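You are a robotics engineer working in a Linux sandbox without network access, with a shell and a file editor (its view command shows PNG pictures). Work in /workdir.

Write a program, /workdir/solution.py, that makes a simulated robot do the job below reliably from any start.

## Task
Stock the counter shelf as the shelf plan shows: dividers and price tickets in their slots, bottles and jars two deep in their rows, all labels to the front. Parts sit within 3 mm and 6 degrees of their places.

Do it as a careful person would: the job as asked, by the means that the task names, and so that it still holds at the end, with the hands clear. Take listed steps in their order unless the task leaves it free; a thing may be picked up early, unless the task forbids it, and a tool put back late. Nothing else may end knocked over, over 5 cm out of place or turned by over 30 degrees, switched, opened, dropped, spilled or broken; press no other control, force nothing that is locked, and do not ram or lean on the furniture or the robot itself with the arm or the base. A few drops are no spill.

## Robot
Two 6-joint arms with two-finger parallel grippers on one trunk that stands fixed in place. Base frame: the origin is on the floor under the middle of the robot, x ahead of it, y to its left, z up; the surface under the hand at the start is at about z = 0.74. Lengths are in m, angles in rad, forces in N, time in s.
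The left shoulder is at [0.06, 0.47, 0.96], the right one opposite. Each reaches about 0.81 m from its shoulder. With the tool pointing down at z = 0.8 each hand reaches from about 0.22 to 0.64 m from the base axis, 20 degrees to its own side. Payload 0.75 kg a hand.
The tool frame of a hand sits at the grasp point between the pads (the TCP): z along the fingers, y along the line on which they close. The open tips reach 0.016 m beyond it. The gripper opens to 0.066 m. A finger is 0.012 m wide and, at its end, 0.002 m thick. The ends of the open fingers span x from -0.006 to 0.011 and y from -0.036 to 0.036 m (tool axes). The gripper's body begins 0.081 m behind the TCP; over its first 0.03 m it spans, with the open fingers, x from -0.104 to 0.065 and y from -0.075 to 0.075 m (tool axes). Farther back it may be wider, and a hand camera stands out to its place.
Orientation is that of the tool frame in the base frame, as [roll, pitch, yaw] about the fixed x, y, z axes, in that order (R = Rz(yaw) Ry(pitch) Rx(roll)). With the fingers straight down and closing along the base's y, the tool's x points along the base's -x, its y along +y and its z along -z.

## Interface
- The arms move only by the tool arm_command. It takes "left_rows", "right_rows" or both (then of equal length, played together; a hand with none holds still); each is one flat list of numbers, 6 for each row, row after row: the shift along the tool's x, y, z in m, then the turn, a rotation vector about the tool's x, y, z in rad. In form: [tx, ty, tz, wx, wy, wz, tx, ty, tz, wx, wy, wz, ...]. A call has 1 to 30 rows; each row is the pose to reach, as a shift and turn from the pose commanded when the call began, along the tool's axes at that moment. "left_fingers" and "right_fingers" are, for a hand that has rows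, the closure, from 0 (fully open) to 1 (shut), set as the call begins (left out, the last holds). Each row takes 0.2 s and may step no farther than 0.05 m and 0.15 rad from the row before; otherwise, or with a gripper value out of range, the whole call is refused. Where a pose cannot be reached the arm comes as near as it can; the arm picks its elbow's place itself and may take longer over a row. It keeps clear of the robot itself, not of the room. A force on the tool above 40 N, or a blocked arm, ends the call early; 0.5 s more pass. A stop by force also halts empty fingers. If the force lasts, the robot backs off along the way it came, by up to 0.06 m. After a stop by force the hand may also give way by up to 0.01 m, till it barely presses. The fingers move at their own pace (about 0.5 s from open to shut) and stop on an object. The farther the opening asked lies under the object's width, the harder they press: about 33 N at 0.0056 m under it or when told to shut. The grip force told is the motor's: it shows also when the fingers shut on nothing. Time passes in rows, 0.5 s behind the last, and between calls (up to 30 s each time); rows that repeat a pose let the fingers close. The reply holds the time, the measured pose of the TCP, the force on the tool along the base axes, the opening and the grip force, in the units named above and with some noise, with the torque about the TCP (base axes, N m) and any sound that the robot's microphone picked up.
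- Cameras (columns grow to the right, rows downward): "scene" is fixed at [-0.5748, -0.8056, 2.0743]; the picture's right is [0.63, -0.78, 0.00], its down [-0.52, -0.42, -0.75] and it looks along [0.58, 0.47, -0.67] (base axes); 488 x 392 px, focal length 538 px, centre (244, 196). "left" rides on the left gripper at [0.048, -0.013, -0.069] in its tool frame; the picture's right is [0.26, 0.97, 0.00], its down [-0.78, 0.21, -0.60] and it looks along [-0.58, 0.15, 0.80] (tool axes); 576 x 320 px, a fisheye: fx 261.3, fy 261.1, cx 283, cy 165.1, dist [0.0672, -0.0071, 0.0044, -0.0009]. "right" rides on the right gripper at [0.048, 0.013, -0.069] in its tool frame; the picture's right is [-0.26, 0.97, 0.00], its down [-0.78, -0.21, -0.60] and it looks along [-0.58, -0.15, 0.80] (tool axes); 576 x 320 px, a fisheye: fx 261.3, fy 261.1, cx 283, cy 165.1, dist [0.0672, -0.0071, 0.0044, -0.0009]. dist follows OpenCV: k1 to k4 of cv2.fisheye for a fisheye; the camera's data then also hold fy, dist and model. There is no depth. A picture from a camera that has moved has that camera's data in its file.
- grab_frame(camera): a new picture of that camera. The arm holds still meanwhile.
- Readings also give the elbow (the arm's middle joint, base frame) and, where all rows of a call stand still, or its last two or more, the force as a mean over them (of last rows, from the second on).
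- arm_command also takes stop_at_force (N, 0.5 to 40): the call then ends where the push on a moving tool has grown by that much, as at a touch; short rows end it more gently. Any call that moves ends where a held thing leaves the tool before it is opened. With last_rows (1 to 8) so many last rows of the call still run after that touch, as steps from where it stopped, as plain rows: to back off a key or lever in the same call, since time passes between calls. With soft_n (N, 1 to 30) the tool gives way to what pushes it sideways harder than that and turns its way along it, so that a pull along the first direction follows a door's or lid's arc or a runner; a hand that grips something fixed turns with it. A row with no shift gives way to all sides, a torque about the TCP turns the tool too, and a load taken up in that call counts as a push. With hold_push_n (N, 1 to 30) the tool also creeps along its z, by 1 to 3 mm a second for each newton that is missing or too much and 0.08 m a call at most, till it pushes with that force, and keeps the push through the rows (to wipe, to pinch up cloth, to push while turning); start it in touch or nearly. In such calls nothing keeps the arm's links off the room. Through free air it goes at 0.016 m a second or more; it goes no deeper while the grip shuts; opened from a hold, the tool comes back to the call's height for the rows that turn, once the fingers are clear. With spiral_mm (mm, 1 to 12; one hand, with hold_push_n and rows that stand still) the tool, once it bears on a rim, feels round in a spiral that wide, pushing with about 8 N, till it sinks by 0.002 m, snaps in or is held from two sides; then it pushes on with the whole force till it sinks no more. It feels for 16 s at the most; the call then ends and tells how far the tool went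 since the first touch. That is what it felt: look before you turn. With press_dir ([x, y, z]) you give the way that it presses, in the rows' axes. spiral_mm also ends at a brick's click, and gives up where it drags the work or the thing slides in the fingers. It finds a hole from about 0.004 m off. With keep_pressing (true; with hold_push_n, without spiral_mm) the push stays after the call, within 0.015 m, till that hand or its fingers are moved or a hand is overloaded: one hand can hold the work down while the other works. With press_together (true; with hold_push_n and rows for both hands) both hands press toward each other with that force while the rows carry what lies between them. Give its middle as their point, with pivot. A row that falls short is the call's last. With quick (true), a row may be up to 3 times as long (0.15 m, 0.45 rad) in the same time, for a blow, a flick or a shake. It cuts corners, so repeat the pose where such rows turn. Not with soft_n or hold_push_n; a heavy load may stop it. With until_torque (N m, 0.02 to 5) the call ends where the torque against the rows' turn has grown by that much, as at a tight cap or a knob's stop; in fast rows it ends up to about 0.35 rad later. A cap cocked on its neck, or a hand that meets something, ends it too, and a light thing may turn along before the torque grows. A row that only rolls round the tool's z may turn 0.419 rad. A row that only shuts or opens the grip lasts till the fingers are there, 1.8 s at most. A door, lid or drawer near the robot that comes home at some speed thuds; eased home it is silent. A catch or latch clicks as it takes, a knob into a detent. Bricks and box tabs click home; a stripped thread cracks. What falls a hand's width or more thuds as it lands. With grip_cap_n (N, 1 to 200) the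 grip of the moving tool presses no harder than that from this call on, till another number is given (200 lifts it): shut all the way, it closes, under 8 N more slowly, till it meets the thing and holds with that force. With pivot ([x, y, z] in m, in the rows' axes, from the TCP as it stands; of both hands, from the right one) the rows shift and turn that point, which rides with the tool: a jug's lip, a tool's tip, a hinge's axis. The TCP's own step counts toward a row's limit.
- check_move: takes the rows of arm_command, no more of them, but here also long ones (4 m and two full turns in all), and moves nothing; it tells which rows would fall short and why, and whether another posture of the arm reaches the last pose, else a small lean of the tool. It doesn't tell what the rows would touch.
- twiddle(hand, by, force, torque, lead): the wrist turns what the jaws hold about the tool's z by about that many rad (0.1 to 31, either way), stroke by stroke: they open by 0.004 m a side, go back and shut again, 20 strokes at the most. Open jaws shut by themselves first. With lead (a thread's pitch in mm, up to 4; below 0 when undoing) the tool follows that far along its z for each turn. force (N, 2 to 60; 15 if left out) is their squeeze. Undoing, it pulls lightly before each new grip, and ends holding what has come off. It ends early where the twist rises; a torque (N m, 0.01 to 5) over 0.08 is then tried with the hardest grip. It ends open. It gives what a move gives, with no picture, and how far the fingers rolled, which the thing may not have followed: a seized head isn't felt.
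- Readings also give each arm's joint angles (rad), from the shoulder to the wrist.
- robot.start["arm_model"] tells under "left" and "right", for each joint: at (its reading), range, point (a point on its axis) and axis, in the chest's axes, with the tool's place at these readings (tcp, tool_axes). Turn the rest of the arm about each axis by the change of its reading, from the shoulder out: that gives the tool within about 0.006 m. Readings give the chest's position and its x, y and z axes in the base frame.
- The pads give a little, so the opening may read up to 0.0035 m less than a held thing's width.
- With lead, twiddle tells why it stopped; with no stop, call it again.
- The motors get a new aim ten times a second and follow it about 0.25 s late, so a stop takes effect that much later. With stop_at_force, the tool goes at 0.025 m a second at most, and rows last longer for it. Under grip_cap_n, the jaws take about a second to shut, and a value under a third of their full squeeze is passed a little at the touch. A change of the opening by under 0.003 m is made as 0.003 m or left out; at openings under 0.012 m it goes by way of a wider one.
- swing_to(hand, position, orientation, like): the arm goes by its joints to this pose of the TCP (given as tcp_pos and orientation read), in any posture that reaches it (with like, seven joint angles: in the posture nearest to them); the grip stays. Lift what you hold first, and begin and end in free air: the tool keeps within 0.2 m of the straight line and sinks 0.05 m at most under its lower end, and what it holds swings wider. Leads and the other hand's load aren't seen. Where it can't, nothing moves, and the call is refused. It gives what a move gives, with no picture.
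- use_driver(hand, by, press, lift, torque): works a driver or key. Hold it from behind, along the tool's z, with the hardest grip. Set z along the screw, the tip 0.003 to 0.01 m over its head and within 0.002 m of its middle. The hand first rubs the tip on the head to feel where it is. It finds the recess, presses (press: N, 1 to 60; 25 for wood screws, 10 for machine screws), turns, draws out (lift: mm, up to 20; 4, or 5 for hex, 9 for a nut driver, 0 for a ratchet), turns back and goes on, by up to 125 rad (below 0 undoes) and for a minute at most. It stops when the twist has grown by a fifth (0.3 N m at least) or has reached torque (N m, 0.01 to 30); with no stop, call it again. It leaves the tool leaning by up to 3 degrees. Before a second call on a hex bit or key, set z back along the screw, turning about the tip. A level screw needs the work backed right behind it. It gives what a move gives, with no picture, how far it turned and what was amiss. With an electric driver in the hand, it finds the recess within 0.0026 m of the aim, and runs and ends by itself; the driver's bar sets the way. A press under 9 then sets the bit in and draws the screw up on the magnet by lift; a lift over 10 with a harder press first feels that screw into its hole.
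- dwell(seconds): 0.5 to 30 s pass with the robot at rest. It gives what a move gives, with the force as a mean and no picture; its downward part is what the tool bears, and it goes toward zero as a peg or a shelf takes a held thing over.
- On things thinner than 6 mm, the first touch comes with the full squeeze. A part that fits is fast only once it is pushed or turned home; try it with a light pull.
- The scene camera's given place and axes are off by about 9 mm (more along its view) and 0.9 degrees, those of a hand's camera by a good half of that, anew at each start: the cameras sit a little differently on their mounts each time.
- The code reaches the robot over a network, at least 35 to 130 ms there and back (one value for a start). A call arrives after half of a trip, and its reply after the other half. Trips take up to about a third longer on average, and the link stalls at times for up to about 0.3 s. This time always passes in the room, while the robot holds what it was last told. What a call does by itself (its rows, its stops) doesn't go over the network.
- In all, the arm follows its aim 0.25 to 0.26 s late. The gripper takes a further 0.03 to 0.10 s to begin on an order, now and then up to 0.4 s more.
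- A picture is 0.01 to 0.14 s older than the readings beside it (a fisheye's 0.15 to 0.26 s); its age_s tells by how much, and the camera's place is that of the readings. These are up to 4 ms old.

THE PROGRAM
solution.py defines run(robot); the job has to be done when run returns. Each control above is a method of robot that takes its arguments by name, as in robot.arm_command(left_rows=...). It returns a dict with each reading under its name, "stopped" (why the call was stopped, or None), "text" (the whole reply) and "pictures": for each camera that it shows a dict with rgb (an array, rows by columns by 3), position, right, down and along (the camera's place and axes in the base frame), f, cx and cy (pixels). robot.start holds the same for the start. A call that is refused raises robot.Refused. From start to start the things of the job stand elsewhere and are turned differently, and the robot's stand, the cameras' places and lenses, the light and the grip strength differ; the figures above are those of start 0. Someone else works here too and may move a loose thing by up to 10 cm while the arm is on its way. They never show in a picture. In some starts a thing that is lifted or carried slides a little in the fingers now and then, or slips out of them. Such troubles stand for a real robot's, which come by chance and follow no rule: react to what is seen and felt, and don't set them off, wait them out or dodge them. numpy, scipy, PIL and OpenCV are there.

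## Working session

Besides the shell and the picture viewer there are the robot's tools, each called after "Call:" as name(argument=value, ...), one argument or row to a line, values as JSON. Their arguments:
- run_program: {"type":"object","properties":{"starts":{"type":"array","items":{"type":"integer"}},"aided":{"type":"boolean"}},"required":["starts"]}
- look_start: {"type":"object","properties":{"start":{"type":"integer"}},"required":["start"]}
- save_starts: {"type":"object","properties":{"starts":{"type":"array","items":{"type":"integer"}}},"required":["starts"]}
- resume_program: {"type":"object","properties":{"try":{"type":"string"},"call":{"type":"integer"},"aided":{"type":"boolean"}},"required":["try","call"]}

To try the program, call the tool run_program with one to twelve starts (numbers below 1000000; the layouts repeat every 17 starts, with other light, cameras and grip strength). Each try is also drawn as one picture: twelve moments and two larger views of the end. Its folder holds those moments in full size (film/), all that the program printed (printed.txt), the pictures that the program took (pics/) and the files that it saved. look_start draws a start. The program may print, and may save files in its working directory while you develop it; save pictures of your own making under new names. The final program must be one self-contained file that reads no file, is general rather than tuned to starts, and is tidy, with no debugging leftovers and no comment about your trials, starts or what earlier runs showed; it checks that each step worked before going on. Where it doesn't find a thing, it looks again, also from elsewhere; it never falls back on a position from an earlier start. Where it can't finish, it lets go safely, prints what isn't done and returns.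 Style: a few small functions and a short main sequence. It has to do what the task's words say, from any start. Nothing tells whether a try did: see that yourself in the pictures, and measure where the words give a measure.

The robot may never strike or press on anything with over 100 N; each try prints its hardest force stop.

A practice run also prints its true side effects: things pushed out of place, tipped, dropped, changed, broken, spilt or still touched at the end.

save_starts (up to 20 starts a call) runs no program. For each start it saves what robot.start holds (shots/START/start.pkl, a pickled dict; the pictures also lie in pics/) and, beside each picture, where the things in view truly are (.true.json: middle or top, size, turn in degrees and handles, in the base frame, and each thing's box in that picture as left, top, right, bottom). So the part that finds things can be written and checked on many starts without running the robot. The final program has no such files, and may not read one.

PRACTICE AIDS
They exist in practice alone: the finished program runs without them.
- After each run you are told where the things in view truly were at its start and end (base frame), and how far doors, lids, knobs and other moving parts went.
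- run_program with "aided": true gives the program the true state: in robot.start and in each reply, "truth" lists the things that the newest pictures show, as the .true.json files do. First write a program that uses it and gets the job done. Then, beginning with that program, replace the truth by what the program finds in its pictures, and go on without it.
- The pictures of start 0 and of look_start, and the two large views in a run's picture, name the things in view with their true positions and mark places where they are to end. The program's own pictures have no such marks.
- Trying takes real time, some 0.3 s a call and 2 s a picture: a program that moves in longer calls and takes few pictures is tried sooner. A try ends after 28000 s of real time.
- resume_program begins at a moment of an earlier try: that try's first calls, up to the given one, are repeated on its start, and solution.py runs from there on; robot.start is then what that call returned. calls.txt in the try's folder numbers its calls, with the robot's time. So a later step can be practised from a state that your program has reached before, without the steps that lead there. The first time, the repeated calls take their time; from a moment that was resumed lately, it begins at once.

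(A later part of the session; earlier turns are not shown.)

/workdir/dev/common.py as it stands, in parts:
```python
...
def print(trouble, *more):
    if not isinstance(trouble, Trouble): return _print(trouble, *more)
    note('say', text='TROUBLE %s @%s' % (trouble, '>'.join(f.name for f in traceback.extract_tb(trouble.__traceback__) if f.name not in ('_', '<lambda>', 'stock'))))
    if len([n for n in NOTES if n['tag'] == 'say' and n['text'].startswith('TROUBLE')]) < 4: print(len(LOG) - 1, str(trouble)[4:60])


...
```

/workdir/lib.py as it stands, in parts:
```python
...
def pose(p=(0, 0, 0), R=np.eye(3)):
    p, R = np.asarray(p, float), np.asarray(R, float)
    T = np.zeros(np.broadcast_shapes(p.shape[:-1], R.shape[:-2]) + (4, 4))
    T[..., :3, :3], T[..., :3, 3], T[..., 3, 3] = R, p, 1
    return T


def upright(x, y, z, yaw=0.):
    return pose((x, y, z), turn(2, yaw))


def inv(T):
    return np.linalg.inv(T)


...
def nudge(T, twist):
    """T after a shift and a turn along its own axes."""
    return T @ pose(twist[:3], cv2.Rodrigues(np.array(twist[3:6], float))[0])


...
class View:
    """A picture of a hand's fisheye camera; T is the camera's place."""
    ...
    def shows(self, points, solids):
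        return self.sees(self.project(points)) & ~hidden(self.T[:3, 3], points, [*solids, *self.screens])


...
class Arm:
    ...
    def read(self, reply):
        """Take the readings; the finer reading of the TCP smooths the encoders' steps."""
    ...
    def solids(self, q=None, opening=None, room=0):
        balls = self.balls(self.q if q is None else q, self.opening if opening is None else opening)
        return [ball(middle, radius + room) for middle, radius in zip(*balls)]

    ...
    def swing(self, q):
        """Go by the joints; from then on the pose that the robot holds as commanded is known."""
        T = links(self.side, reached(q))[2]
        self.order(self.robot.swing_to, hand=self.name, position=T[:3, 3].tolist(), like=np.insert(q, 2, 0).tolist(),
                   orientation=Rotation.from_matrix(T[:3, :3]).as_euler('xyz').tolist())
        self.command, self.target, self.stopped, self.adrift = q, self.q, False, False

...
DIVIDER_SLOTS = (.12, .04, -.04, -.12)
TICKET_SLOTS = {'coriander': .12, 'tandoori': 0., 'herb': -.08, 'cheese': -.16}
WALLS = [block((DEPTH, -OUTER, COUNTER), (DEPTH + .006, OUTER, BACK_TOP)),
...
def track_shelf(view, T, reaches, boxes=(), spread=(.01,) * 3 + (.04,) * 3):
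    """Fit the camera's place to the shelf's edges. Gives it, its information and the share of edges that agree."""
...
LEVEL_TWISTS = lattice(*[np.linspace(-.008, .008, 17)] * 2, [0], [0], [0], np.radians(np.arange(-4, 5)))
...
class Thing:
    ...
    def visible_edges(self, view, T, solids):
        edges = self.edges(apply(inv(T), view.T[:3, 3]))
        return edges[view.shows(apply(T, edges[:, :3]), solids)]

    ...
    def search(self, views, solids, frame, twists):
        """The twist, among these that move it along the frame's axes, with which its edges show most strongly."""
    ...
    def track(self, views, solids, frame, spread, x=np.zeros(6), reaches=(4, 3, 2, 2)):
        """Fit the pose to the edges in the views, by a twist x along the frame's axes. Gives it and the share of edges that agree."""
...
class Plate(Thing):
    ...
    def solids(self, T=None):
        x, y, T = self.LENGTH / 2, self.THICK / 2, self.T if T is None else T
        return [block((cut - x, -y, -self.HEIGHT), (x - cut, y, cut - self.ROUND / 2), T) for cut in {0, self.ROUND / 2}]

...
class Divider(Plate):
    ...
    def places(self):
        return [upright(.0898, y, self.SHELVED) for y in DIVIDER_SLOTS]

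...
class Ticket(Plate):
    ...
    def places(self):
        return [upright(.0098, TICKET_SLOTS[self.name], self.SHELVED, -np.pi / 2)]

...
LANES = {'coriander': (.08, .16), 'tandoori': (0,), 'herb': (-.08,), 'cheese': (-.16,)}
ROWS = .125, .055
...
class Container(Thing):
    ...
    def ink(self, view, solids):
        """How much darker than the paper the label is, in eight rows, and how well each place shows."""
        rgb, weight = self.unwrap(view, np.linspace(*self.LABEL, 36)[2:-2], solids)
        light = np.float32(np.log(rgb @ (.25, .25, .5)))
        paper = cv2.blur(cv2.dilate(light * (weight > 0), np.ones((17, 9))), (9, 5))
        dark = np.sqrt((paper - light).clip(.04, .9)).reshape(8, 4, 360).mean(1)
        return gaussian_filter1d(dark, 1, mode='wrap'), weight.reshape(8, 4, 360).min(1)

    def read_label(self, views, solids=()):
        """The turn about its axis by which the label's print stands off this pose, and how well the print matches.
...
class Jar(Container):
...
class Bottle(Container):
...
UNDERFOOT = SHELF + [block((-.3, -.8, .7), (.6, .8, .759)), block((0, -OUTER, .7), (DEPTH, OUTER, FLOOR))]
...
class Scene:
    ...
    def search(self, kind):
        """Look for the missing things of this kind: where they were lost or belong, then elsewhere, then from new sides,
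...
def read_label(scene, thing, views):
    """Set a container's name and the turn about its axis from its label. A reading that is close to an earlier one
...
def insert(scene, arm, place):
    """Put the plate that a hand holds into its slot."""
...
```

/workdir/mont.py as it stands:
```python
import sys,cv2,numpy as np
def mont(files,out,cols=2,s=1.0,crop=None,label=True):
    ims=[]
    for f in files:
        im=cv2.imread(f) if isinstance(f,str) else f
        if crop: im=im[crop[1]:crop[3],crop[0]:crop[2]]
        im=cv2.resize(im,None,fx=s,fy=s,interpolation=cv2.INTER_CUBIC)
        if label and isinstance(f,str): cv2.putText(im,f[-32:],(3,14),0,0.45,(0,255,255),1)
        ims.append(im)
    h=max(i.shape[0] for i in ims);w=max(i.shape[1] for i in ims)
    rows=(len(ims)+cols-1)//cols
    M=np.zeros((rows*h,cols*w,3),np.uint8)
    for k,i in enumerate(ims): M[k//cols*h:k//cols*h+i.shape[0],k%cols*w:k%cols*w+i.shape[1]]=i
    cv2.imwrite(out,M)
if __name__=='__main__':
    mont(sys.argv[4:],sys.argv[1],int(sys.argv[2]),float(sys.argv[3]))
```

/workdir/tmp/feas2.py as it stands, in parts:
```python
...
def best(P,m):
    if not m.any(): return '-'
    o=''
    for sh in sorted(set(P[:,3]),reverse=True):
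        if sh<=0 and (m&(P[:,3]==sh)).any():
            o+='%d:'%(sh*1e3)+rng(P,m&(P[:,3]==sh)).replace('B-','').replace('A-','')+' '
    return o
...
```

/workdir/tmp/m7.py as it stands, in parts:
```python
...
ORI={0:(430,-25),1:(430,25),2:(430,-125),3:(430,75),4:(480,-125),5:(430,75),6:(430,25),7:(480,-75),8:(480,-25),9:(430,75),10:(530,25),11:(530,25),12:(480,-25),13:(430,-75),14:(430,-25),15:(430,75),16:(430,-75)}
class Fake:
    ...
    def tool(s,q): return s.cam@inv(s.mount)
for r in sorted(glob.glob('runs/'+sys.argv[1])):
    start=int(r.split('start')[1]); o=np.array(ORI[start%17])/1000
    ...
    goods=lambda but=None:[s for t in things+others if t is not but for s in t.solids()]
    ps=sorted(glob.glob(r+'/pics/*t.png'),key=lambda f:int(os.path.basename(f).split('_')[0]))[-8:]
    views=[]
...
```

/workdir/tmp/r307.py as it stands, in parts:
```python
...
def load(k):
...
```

View /workdir/tmp/a.png

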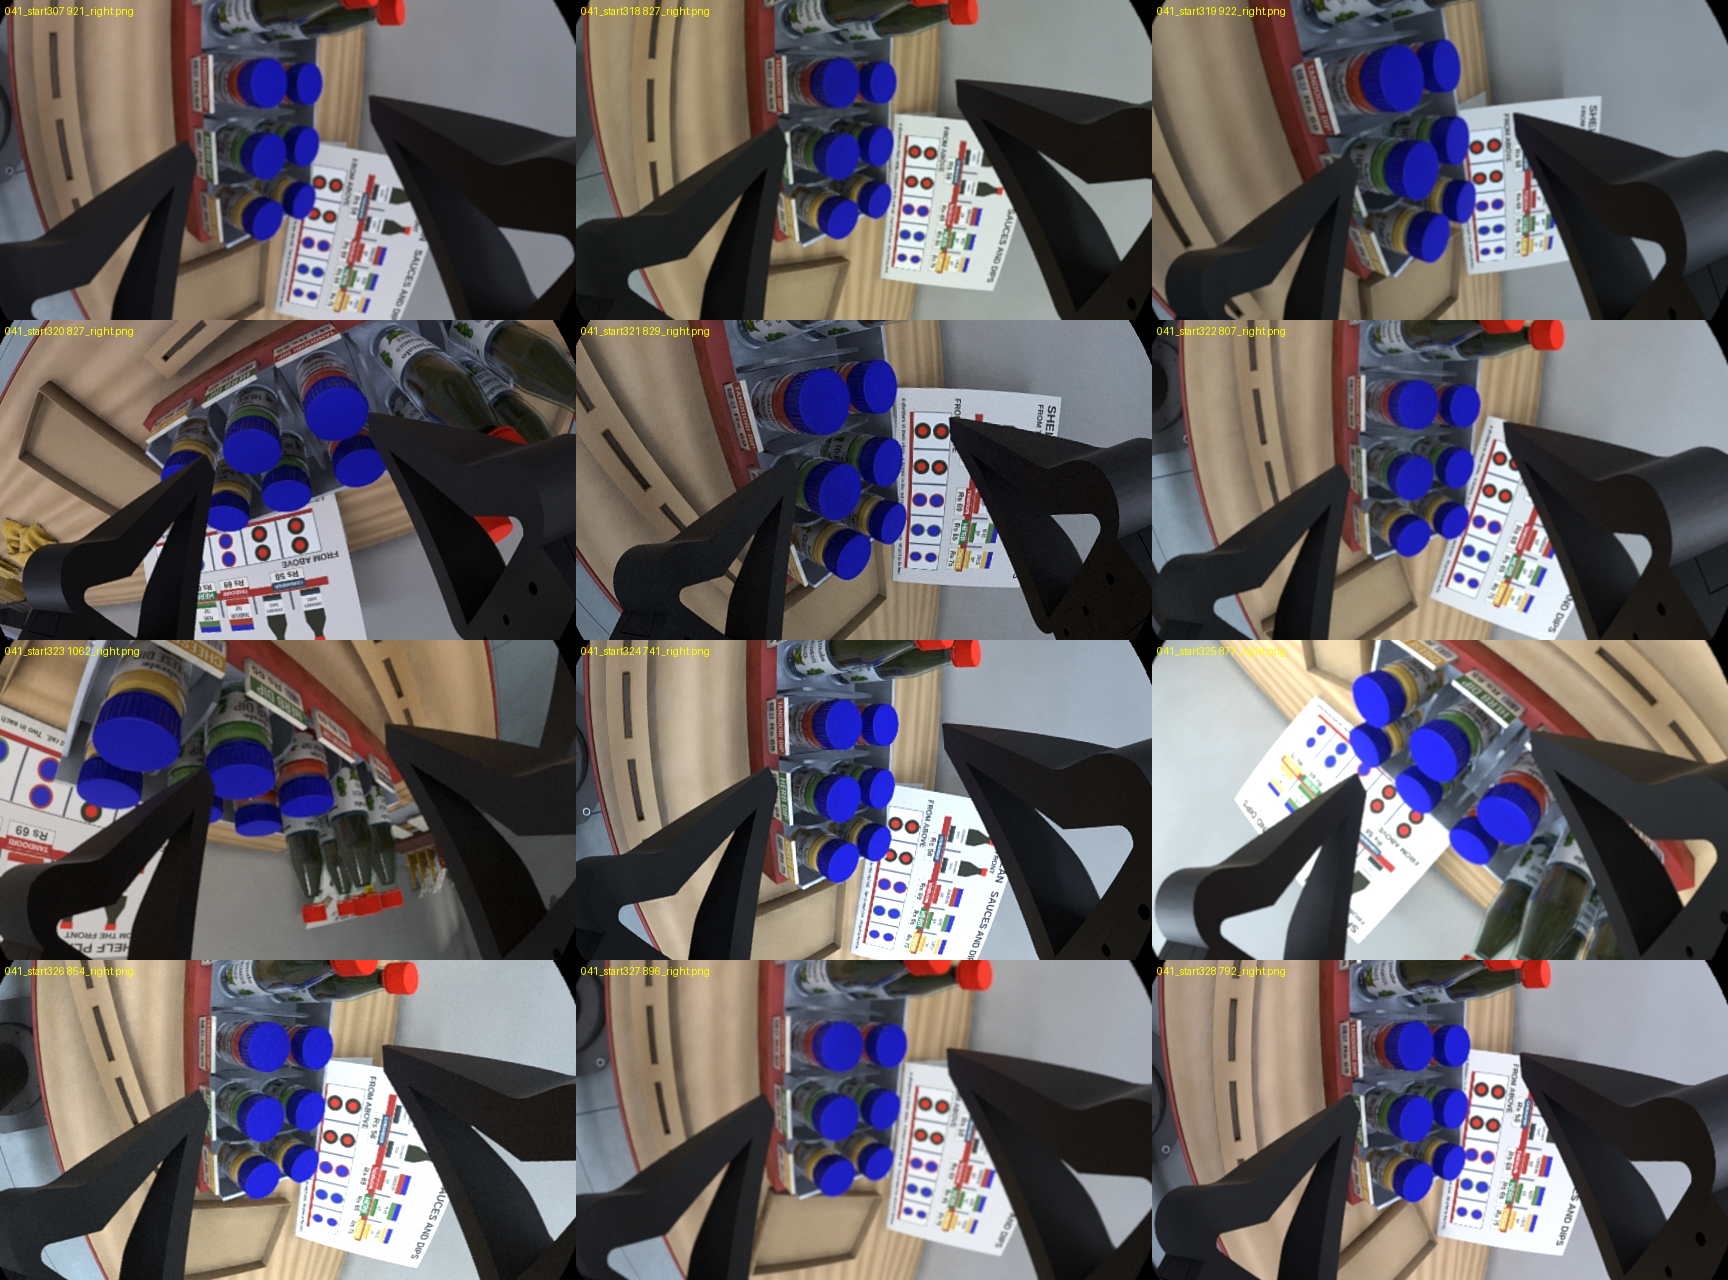

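View /workdir/runs/041_start323/film.png

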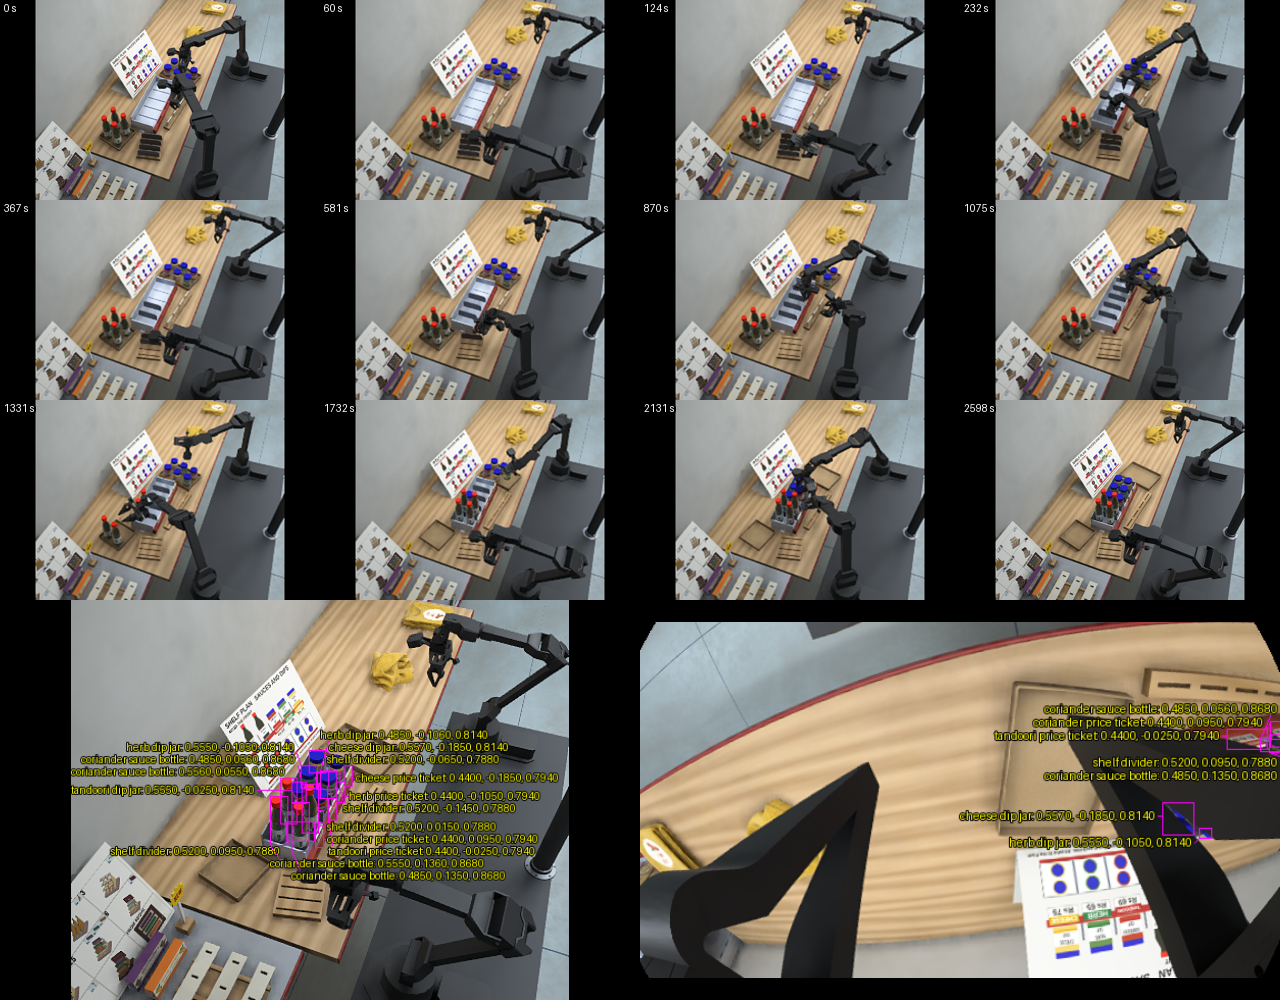

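```bash
cd /workdir && export OMP_NUM_THREADS=1 OPENBLAS_NUM_THREADS=1 && cat > tmp/m8.py <<'E'
"""measure the front jars from all late pictures in which they stand at their places"""
import sys,glob,os,json
sys.path.insert(0,'.')
from lib import *
from PIL import Image
src=open('tmp/m7.py').read()
exec(src[src.index('ORI='):src.index('for r in sorted')])
for r in [d for a in sys.argv[1:] for d in sorted(glob.glob('runs/'+a))]:
    start=int(r.split('start')[1]); o=np.array(ORI[start%17])/1000
    things=[Jar(upright(x,LANES[n][0],Jar.SHELVED,-np.pi/2),n) for n in('tandoori','herb','cheese') for x in ROWS]
    others=[Bottle(upright(x,y,Bottle.SHELVED),'coriander') for x in ROWS for y in LANES['coriander']]
    others+=[Divider(p) for p in Divider(None).places()]+[Ticket(Ticket(None,n).places()[0],n) for n in TICKET_SLOTS]
    goods=lambda but=None:[s for t in things+others if t is not but for s in t.solids()]
    ps=sorted(glob.glob(r+'/pics/*t.png'),key=lambda f:int(os.path.basename(f).split('_')[0]))
    ps=ps[-(190 if start==323 else 62):]
    views=[]; last={}
    for p in ps[::-1]:
        d=json.load(open(p[:-3]+'json')); d['rgb']=np.array(Image.open(p).convert('RGB'))
        R=np.c_[d['right'],d['down'],d['along']]; u,_,vt=np.linalg.svd(R)
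        T=inv(upright(*o,0))@pose(d['position'],u@vt); side=1 if 'left' in p else -1
        v=View(d,Fake(side,T)); best=(0,None)
        if not any(v.shows(things[i].T[None,:3,3],UNDERFOOT)[0] for i in (1,3,5)): continue
        for rx in np.radians([-5,-2.5,0,2.5,5]):
            for ry in np.radians([-5,-2.5,0,2.5,5]):
                T1,_,sh=track_shelf(v,nudge(T,np.r_[0,0,0,rx,ry,0]),(8,5,3,2),goods())
                if sh>best[0]: best=(sh,T1)
        if best[1] is None: continue
        T1,_,sh=track_shelf(v,best[1],(3,2,2),goods())
        v.T=T1; v.share=sh; v.k=os.path.basename(p).split('_')[0]+'lr'[side<0]
        if sh>.45: views.append(v)
    out=[]
    for t in (things[1],things[3],things[5]):
        put=t.T; sol=UNDERFOOT+goods(t); there=[]
        for v in views:
            T,sh=t.track([v],sol,put,t.AS_SEEN,reaches=(6,4,3,2))
            if sh>.6 and len(t.visible_edges(v,put,sol))>30: there.append(v)
        firm=[v for v in there if v.share>.6][:8]
        t.T,sh=t.track(firm,sol,put,t.STANDING,t.search(firm,sol,put,LEVEL_TWISTS*(1,1,1,1,1,0)))
        d=(t.T-put)[:2,3]*1000
        reads=[(v.k,(t.ink(v,sol)[1]>0).sum(),*t.read_label([v],sol)) for v in there]
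        reads=sorted([x for x in reads if x[1]>850 and x[3]>.5],key=lambda x:-x[3])[:4]
        out.append('   %s front (%+.1f,%+.1f) %.1f mm n=%d  '%(t.name[0],*d,np.hypot(*d),len(firm))+' '.join('%s:%+.0f°(%.2f)'%(k,np.degrees(a),sc) for k,n,a,sc in reads))
    print(start,len(views),'\n'+'\n'.join(out),flush=True)
E
(nohup python3 tmp/m8.py 041_start323 041_start319 041_start320 041_start321 041_start322 > tmp/m8a.txt 2>&1 &); (nohup python3 tmp/m8.py '041_start32[4-8]' 041_start318 041_start307 > tmp/m8b.txt 2>&1 &)
awk 'NR>=100 && NR<=330 {printf "%s:%d:%s ", $1, $2, substr($4,1,1)}' runs/041_start323/calls.txt | fold -w 220; echo; ls runs/041_start323/pics | grep png | sort -n | awk -F_ '$1>100 && $1<380 {printf "%s%s ", $1, substr($2,1,1)}' | fold -w 200; echo; grep -n "^def refine" -A32 solution.py; grep -n "^def best_pose" -A22 solution.py; grep -n "^def insert" -A26 solution.py; grep -n "^def look_again" -A16 solution.py; grep -n "^class Divider" -A50 solution.py
```

```text
100:247:a 101:248:a 102:251:a 103:251:g 104:253:a 105:254:a 106:256:a 107:257:a 108:260:a 109:267:a 110:268:a 111:273:a 112:273:g 113:275:a 114:276:a 115:279:a 116:281:a 117:283:a 118:284:a 119:285:a 120:286:a 121:287:a 
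122:289:a 123:290:a 124:292:a 125:295:a 126:295:g 127:296:a 128:299:a 129:299:g 130:304:a 131:308:a 132:313:a 133:313:g 134:318:a 135:320:a 136:324:a 137:325:g 138:331:a 139:335:a 140:335:g 141:346:a 142:346:g 143:357:a 
144:358:a 145:358:g 146:366:a 147:372:a 148:372:g 149:377:a 150:377:g 151:383:a 152:383:g 153:390:a 154:390:g 155:400:a 156:400:g 157:407:a 158:412:a 159:412:g 160:417:a 161:422:a 162:423:g 163:429:a 164:433:a 165:433:g 
166:442:a 167:442:g 168:451:a 169:451:g 170:461:a 171:462:a 172:469:a 173:469:g 174:471:a 175:472:a 176:474:a 177:475:a 178:478:a 179:484:a 180:491:a 181:494:a 182:502:a 183:503:a 184:503:g 185:504:a 186:511:a 187:513:a 
188:515:a 189:516:a 190:518:a 191:519:a 192:522:a 193:527:a 194:534:a 195:536:a 196:539:a 197:543:a 198:543:g 199:545:a 200:546:a 201:547:a 202:548:a 203:549:a 204:550:a 205:551:a 206:553:a 207:554:a 208:555:a 209:559:a 
210:559:g 211:561:a 212:563:a 213:563:g 214:569:a 215:570:a 216:577:a 217:580:a 218:581:g 219:583:a 220:584:a 221:586:a 222:587:a 223:590:a 224:596:a 225:603:a 226:606:a 227:608:a 228:615:a 229:616:a 230:616:g 231:617:a 
232:624:a 233:625:a 234:627:a 235:628:a 236:629:a 237:630:a 238:633:a 239:638:a 240:645:a 241:647:a 242:649:a 243:653:a 244:653:g 245:655:a 246:656:a 247:657:a 248:658:a 249:659:a 250:660:a 251:662:a 252:663:a 253:665:a 
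254:669:a 255:669:g 256:670:a 257:673:a 258:673:g 259:678:a 260:681:a 261:687:a 262:688:a 263:688:g 264:694:a 265:699:a 266:699:g 267:705:a 268:710:a 269:710:g 270:720:a 271:720:g 272:731:a 273:732:a 274:732:g 275:741:a 
276:747:a 277:747:g 278:752:a 279:752:g 280:758:a 281:759:g 282:766:a 283:766:g 284:776:a 285:776:g 286:784:a 287:790:a 288:790:g 289:796:a 290:800:a 291:801:g 292:807:a 293:812:a 294:812:g 295:822:a 296:822:g 297:832:a 
298:832:g 299:838:a 300:844:a 301:844:g 302:846:a 303:847:a 304:850:a 305:852:a 306:853:a 307:856:a 308:861:a 309:869:a 310:871:a 311:871:g 312:873:a 313:874:a 314:875:a 315:876:a 316:877:a 317:881:a 318:882:a 319:889:a 
320:889:g 321:891:a 322:898:a 323:900:a 324:901:a 325:909:a 326:911:a 327:911:g 328:913:a 329:914:a 330:915:a 
111r 122r 125r 130l 140r 156r 159r 164r 168l 172r 175r 178r 182l 184l 186l 189l 191l 195r 198l 201r 204r 206r 211l 223r 238l 251l 254l 260l 273r 288l 299l 302l 308r 311l 314r 316r 320r 323l 325l 327l 
329l 332l 335r 338l 341r 344r 346r 349r 360l 369l 376l 
1657:def refine(scene, thing, views, frame=None):
1658-    """Fit a thing's pose afresh. A plate in a slot, given as the frame, or between the pads may have slid and turned in its plane.
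1659-    A container in a hand hangs upright but may have slid down; what its foot is seen to be off sideways counts by half."""
1660-    holder = scene.holder(thing)
1661-    if not holder:
1662-        sought = (thing.T, thing.TWISTS, thing.STANDING) if frame is None else (frame, PLANE_TWISTS, thing.HELD)
1663-        thing.T = best_pose(scene, thing, views, *sought)
1664-        return
1665-    if isinstance(thing, (Plate, Fallen)):
1666-        holder.hold = slid(holder.hold, inv(holder.T) @ best_pose(scene, thing, views, holder.T @ pose(PAD), PLANE_TWISTS, thing.HELD))
1667-    else:
1668-        off = (best_pose(scene, thing, views, thing.T, FALLING_TWISTS, thing.HELD) - thing.T)[:3] @ (0, 0, -thing.HEIGHT, 1)
1669-        holder.hold = inv(holder.T) @ shifted(thing.T, np.r_[.5 * off[:2].clip(-.003, .003), off[2]])
1670-    thing.T = holder.T @ holder.hold
1671-
1672-
1673-def read_label(scene, thing, views):
1674-    """Set a container's name and the turn about its axis from its label. A reading that is close to an earlier one
1675-    needs less proof, and counts the less the closer it is."""
1676-    solids, holder = UNDERFOOT + scene.goods(thing), scene.holder(thing)
1677-    if holder or not thing.label_read:
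1678-        thing.identify(views, solids)
1679-    angle, score = thing.read_label(views, solids)
1680-    if score > (.55 if thing.label_read and abs(angle) < .17 else .72):
1681-        doubt = .03 * thing.label_read + 1e-9
1682-        thing.label_read, thing.T = True, thing.T @ upright(0, 0, 0, angle ** 3 / (angle ** 2 + doubt ** 2))
1683-        if holder:
1684-            holder.hold = inv(holder.T) @ thing.T
1685-
1686-
1687-def look_again(scene, thing, arm):
1688-    """Pictures of a thing in or under this hand: the other hand's, and its own unless that shows the thing edge-on."""
1689-    return [scene.anchored(hand.look()) for hand in (arm.other, arm)[:1 if isinstance(thing, Plate) else 2]]
1648:def best_pose(scene, thing, views, frame, twists, spread):
1649-    """The pose of a thing that suits the views best, sought among these twists along the frame's axes."""
1650-    solids = UNDERFOOT + scene.goods(thing)
1651-    T, share = thing.track(views, solids, frame, spread, thing.search(views, solids, frame, twists))
1652-    if share < .45:
1653-        raise Trouble(f'the {thing} is not seen where it should be')
1654-    return T
1655-
1656-
1657-def refine(scene, thing, views, frame=None):
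1658-    """Fit a thing's pose afresh. A plate in a slot, given as the frame, or between the pads may have slid and turned in its plane.
1659-    A container in a hand hangs upright but may have slid down; what its foot is seen to be off sideways counts by half."""
1660-    holder = scene.holder(thing)
1661-    if not holder:
1662-        sought = (thing.T, thing.TWISTS, thing.STANDING) if frame is None else (frame, PLANE_TWISTS, thing.HELD)
1663-        thing.T = best_pose(scene, thing, views, *sought)
1664-        return
1665-    if isinstance(thing, (Plate, Fallen)):
1666-        holder.hold = slid(holder.hold, inv(holder.T) @ best_pose(scene, thing, views, holder.T @ pose(PAD), PLANE_TWISTS, thing.HELD))
1667-    else:
1668-        off = (best_pose(scene, thing, views, thing.T, FALLING_TWISTS, thing.HELD) - thing.T)[:3] @ (0, 0, -thing.HEIGHT, 1)
1669-        holder.hold = inv(holder.T) @ shifted(thing.T, np.r_[.5 * off[:2].clip(-.003, .003), off[2]])
1670-    thing.T = holder.T @ holder.hold
1797:def insert(scene, arm, place):
1798-    """Put the plate that a hand holds into its slot."""
1799-    thing = arm.load
1800-    slot = min(thing.ways(place), key=lambda slot: slot_strain(scene, arm, thing, slot, inv(arm.hold)[None])[0])
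1801-    for _ in range(3):
1802-        carry(scene, arm, lifted(thing, slot))
1803-        seated = slot @ inv(arm.hold)
1804-        inspect(scene, arm, slot, (entry(thing, slot, arm.hold, thing.DIP)[0], seated, backed_off(seated)))
1805-        if slide_in(arm, slot):
1806-            refine(scene, thing, look_again(scene, thing, arm))
1807-            if thing.off(place) < 1:
1808-                release(arm)
1809-                return refine(scene, thing, look_again(scene, thing, arm), thing.T)
1810-        thing.failures += 1
1811-        arm.rise(thing.LIFT)
1812-    raise Trouble(f'the {thing} does not go into its slot')
1813-
1814-
1815-def lower(arm, tool):
1816-    """Bring the load to rest with this tool pose and let go. It is not pressed down, since the joints would give and shift it."""
1817-    thing, foot = arm.load, apply(arm.hold, (0, 0, -arm.load.HEIGHT))
1818-    arm.line(arm.drawn_in(lifted(thing, tool), .604))
1819-    arm.line(shifted(tool, Z * .01), .008)
1820-    arm.settle(arm.joints(tool), foot, (.0008, .0008, .0018), 14)
1821-    standing = upright(*apply(arm.T, foot)[:2], thing.target[2, 3], yaw_of(thing.T))
1822-    release(arm)
1823-    thing.T = standing
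1687:def look_again(scene, thing, arm):
1688-    """Pictures of a thing in or under this hand: the other hand's, and its own unless that shows the thing edge-on."""
1689-    return [scene.anchored(hand.look()) for hand in (arm.other, arm)[:1 if isinstance(thing, Plate) else 2]]
1690-
1691-
1692-def inspect(scene, arm, place=None, tools=()):
1693-    """Let the other hand look at the load from the side, and fit where it sits in the fingers. That hand keeps clear of
1694-    the place where the load is to go, and of the tool poses that this will take."""
1695-    thing, other = arm.load, arm.other
1696-    later = thing.solids(place) + [solid for T in tools for solid in arm.solids(arm.joints(arm.drawn_in(T, .604)), thing.OPENING, ELBOW_ROOM)]
1697-    side = arm.T[:3, 1] * np.sign(arm.T[:3, 1] @ (other.shoulder - thing.T[:3, 3] - .3 * X))
1698-    toward = side + (-.5, 0, .5) + np.random.default_rng(thing.failures).normal(0, .35, 3) * bool(thing.failures)
1699-    marks = np.vstack([thing.marks(), thing.marks(place)[::2]])
1700-    faces = other.face(marks, toward, .1 + thing.HEIGHT / 2, scene.obstacles(other) + later)
1701-    if not faces and isinstance(thing, Plate):
1702-        raise Trouble(f'the {other.name} arm finds no place to look from')
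1703-    views = look_again(scene, thing, arm)
1016:class Divider(Plate):
1017-    LENGTH, THICK, HEIGHT, ROUND, STORED, SHELVED = .124, .004, .064, .014, .810, .820
1018-    COUNT, ALIKE, SOUGHT_AT, SPREAD = 4, 4, (-.05, .32, .8), (.08, .08, 0)
1019-    GRIPPED, OPENING, SUNK, DIP, INSET, SHIFTS = .003, .024, .014, .09, .0038, (0, -.015, -.03, -.042)
1020-    SEEN_FROM = (-.3, -.4, 1), (-.6, .5, 1), (-.8, -.6, 1), (0, 0, 1), (-1, 0, 1)
1021-
1022-    def places(self):
1023-        return [upright(.0898, y, self.SHELVED) for y in DIVIDER_SLOTS]
1024-
1025-    @staticmethod
1026-    def face_step(normal, side):
1027-        return DARKER
1028-
1029-    def ways(self, place):
1030-        return [place, place @ upright(0, 0, 0, np.pi)]
1031-
1032-    def identify(self, views, solids):
1033-        top, face = (np.median(self.colours(views, solids, depths), 0) for depths in ([0], (.007, .012, .02)))
1034-        return top[2] > top[0] - .05 and face.mean() + .1 < top.mean() < .35 and face.mean() < -.12 and face[2] > face[0] - .4
1035-
1036-
1037-class Ticket(Plate):
1038-    LENGTH, THICK, HEIGHT, ROUND, STORED, SHELVED = .060, .005, .048, 0, .796, .818
1039-    COUNT, ALIKE, SOUGHT_AT, SPREAD = 4, 1, (-.09, 0, .79), (.04, .18, 0)
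1040-    GRIPPED, OPENING, SUNK, DIP, INSET, SHIFTS = .004, .018, .012, .13, .006, (.01, 0, -.01, -.02)
1041-    SEEN_FROM = (-.8, -.1, 1), (-1, .1, .6), (-.4, 0, 1), (-.8, -.6, 1), (-.8, .6, 1)
1042-    # The logarithms of red to green and of green to blue in each header, against the white top edge.
1043-    HEADERS = {'coriander': (-.04, -.05), 'tandoori': (.55, .1), 'herb': (-.17, .21), 'cheese': (.18, .46)}
1044-
1045-    def places(self):
1046-        return [upright(.0098, TICKET_SLOTS[self.name], self.SHELVED, -np.pi / 2)]
1047-
1048-    @staticmethod
1049-    def face_step(normal, side):
1050-        return (0, -.3, -.7) if normal[2] > .7 and side < 0 else ANY
1051-
1052-    def edges(self, eye):
1053-        header = edge((-.027, -.0025, -.017), (.027, -.0025, -.017), 10, -Z, (0, .3, .7))
1054-        return np.vstack([super().edges(eye)] + [header] * int(eye[1] < -.4 * eye[2]))
1055-
1056-    def identify(self, views, solids):
1057-        self.T = self.T @ upright(0, 0, 0, np.pi * (self.T[0, 1] < 0))
1058-        top, header = np.median(self.colours(views, solids, [0]), 0), self.colours(views, solids, (.005, .009, .013))
1059-        header = np.median(header[header.min(1) <= np.median(header.min(1))], 0) - top
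1060-        self.name = min(self.HEADERS, key=lambda name: np.linalg.norm(np.diff(header) + self.HEADERS[name]))
1061-        return top.mean() > .1 and top[2] > top[0] - .22 and header.min() < -.6
1062-
1063-
1064-SHADES = ' .:-+*#@'
1065-# The print all round each label, from behind to behind in steps of 3 degrees.
1066-LABELS = {
```

```bash
cd /workdir && python3 - <<'E'
import sys; sys.path.insert(0,'.')
from mont import mont
import glob
P='runs/041_start323/pics/'
n=[111,122,125,140,156,159,164,168,172,175,178,195,198,201,204,206,238,251,254,308]
mont([glob.glob(P+'%03d_*.png'%k)[0] for k in n],'tmp/a.png',4,.8)
E
grep -n "def colours" -A14 solution.py; grep -n "^class Plate" -A90 solution.py | grep -n "def candidates" -A28
```

```text
1005:    def colours(self, views, solids, depths):
1006-        """Logarithms of the colours that show on the top edge (depth 0) or on the faces, against each view's brightness."""
1007-        out = [np.zeros((1, 3))]
1008-        for view in views:
1009-            eye = apply(inv(self.T), view.T[:3, 3])
1010-            points = apply(self.T, lattice(np.linspace(-.44, .44, 25) * self.LENGTH, [any(depths) * np.sign(eye[1]) * self.THICK / 2], -np.array(depths)))
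1011-            if abs(eye[1]) > .1 * eye[2] or not any(depths):
1012-                out.append(np.log(sample(view.rgb, view.project(points[view.shows(points, solids)])) + 10) - np.log(view.brightness))
1013-        return np.vstack(out)
1014-
1015-
1016-class Divider(Plate):
1017-    LENGTH, THICK, HEIGHT, ROUND, STORED, SHELVED = .124, .004, .064, .014, .810, .820
1018-    COUNT, ALIKE, SOUGHT_AT, SPREAD = 4, 4, (-.05, .32, .8), (.08, .08, 0)
1019-    GRIPPED, OPENING, SUNK, DIP, INSET, SHIFTS = .003, .024, .014, .09, .0038, (0, -.015, -.03, -.042)
50:983-    def candidates(cls, view, middle, span, z):
51-984-        """Poses, best first, at which the view shows a pale strip like this part's top edge."""
52-985-        size, gap, length = int(span * 2000), int(cls.THICK * 1000) + 1, int((cls.LENGTH - cls.ROUND) * 1000)
53-986-        red, _, blue, free = cv2.split(view.from_above(middle, span, z))
54-987-        layers = cv2.merge([np.log(blue + 10) - .6 * np.log(red + 10), np.float32(blue > .8 * red), free])
55-988-        found = []
56-989-        for yaw in np.arange(-90, 90, 1.5):
57-990-            M = cv2.getRotationMatrix2D((size / 2, size / 2), yaw, 1)
58-991-            shade, pale, free = cv2.split(cv2.blur(cv2.warpAffine(layers, M, (size, size)), (5, 3)))
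59-992-            ridge = np.minimum(shade - np.roll(shade, gap, 0), shade - np.roll(shade, -gap, 0)).clip(-.05, .15) / .15
60-993-            ridge *= pale * cv2.erode(free, np.ones((2 * gap + 1, 1)))
61-994-            beyond = cv2.blur(ridge, (14, 1)).clip(0)
62-995-            score = cv2.blur(ridge, (length, 1)) - .3 * (np.roll(beyond, length // 2 + 14, 1) + np.roll(beyond, -length // 2 - 14, 1))
63-996-            for v, u in np.argwhere((score > .4) & (score == cv2.dilate(score, np.ones((15, 31))))):
64-997-                xy = cv2.invertAffineTransform(M) @ (u, v, 1) / 1000 + middle[:2] - span
65-998-                found.append((score[v, u], upright(*xy, z, np.radians(yaw))))
66-999-        out = []
67-1000-        for _, T in sorted(found, key=lambda f: -f[0]):
68-1001-            if all((abs(between(other, T)[:2]) > (.8 * cls.LENGTH, .012)).any() for other in out):
69-1002-                out.append(T)
70-1003-        return out
71-1004-
72-1005-    def colours(self, views, solids, depths):
73-1006-        """Logarithms of the colours that show on the top edge (depth 0) or on the faces, against each view's brightness."""
74-1007-        out = [np.zeros((1, 3))]
75-1008-        for view in views:
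76-1009-            eye = apply(inv(self.T), view.T[:3, 3])
77-1010-            points = apply(self.T, lattice(np.linspace(-.44, .44, 25) * self.LENGTH, [any(depths) * np.sign(eye[1]) * self.THICK / 2], -np.array(depths)))
78-1011-            if abs(eye[1]) > .1 * eye[2] or not any(depths):
```

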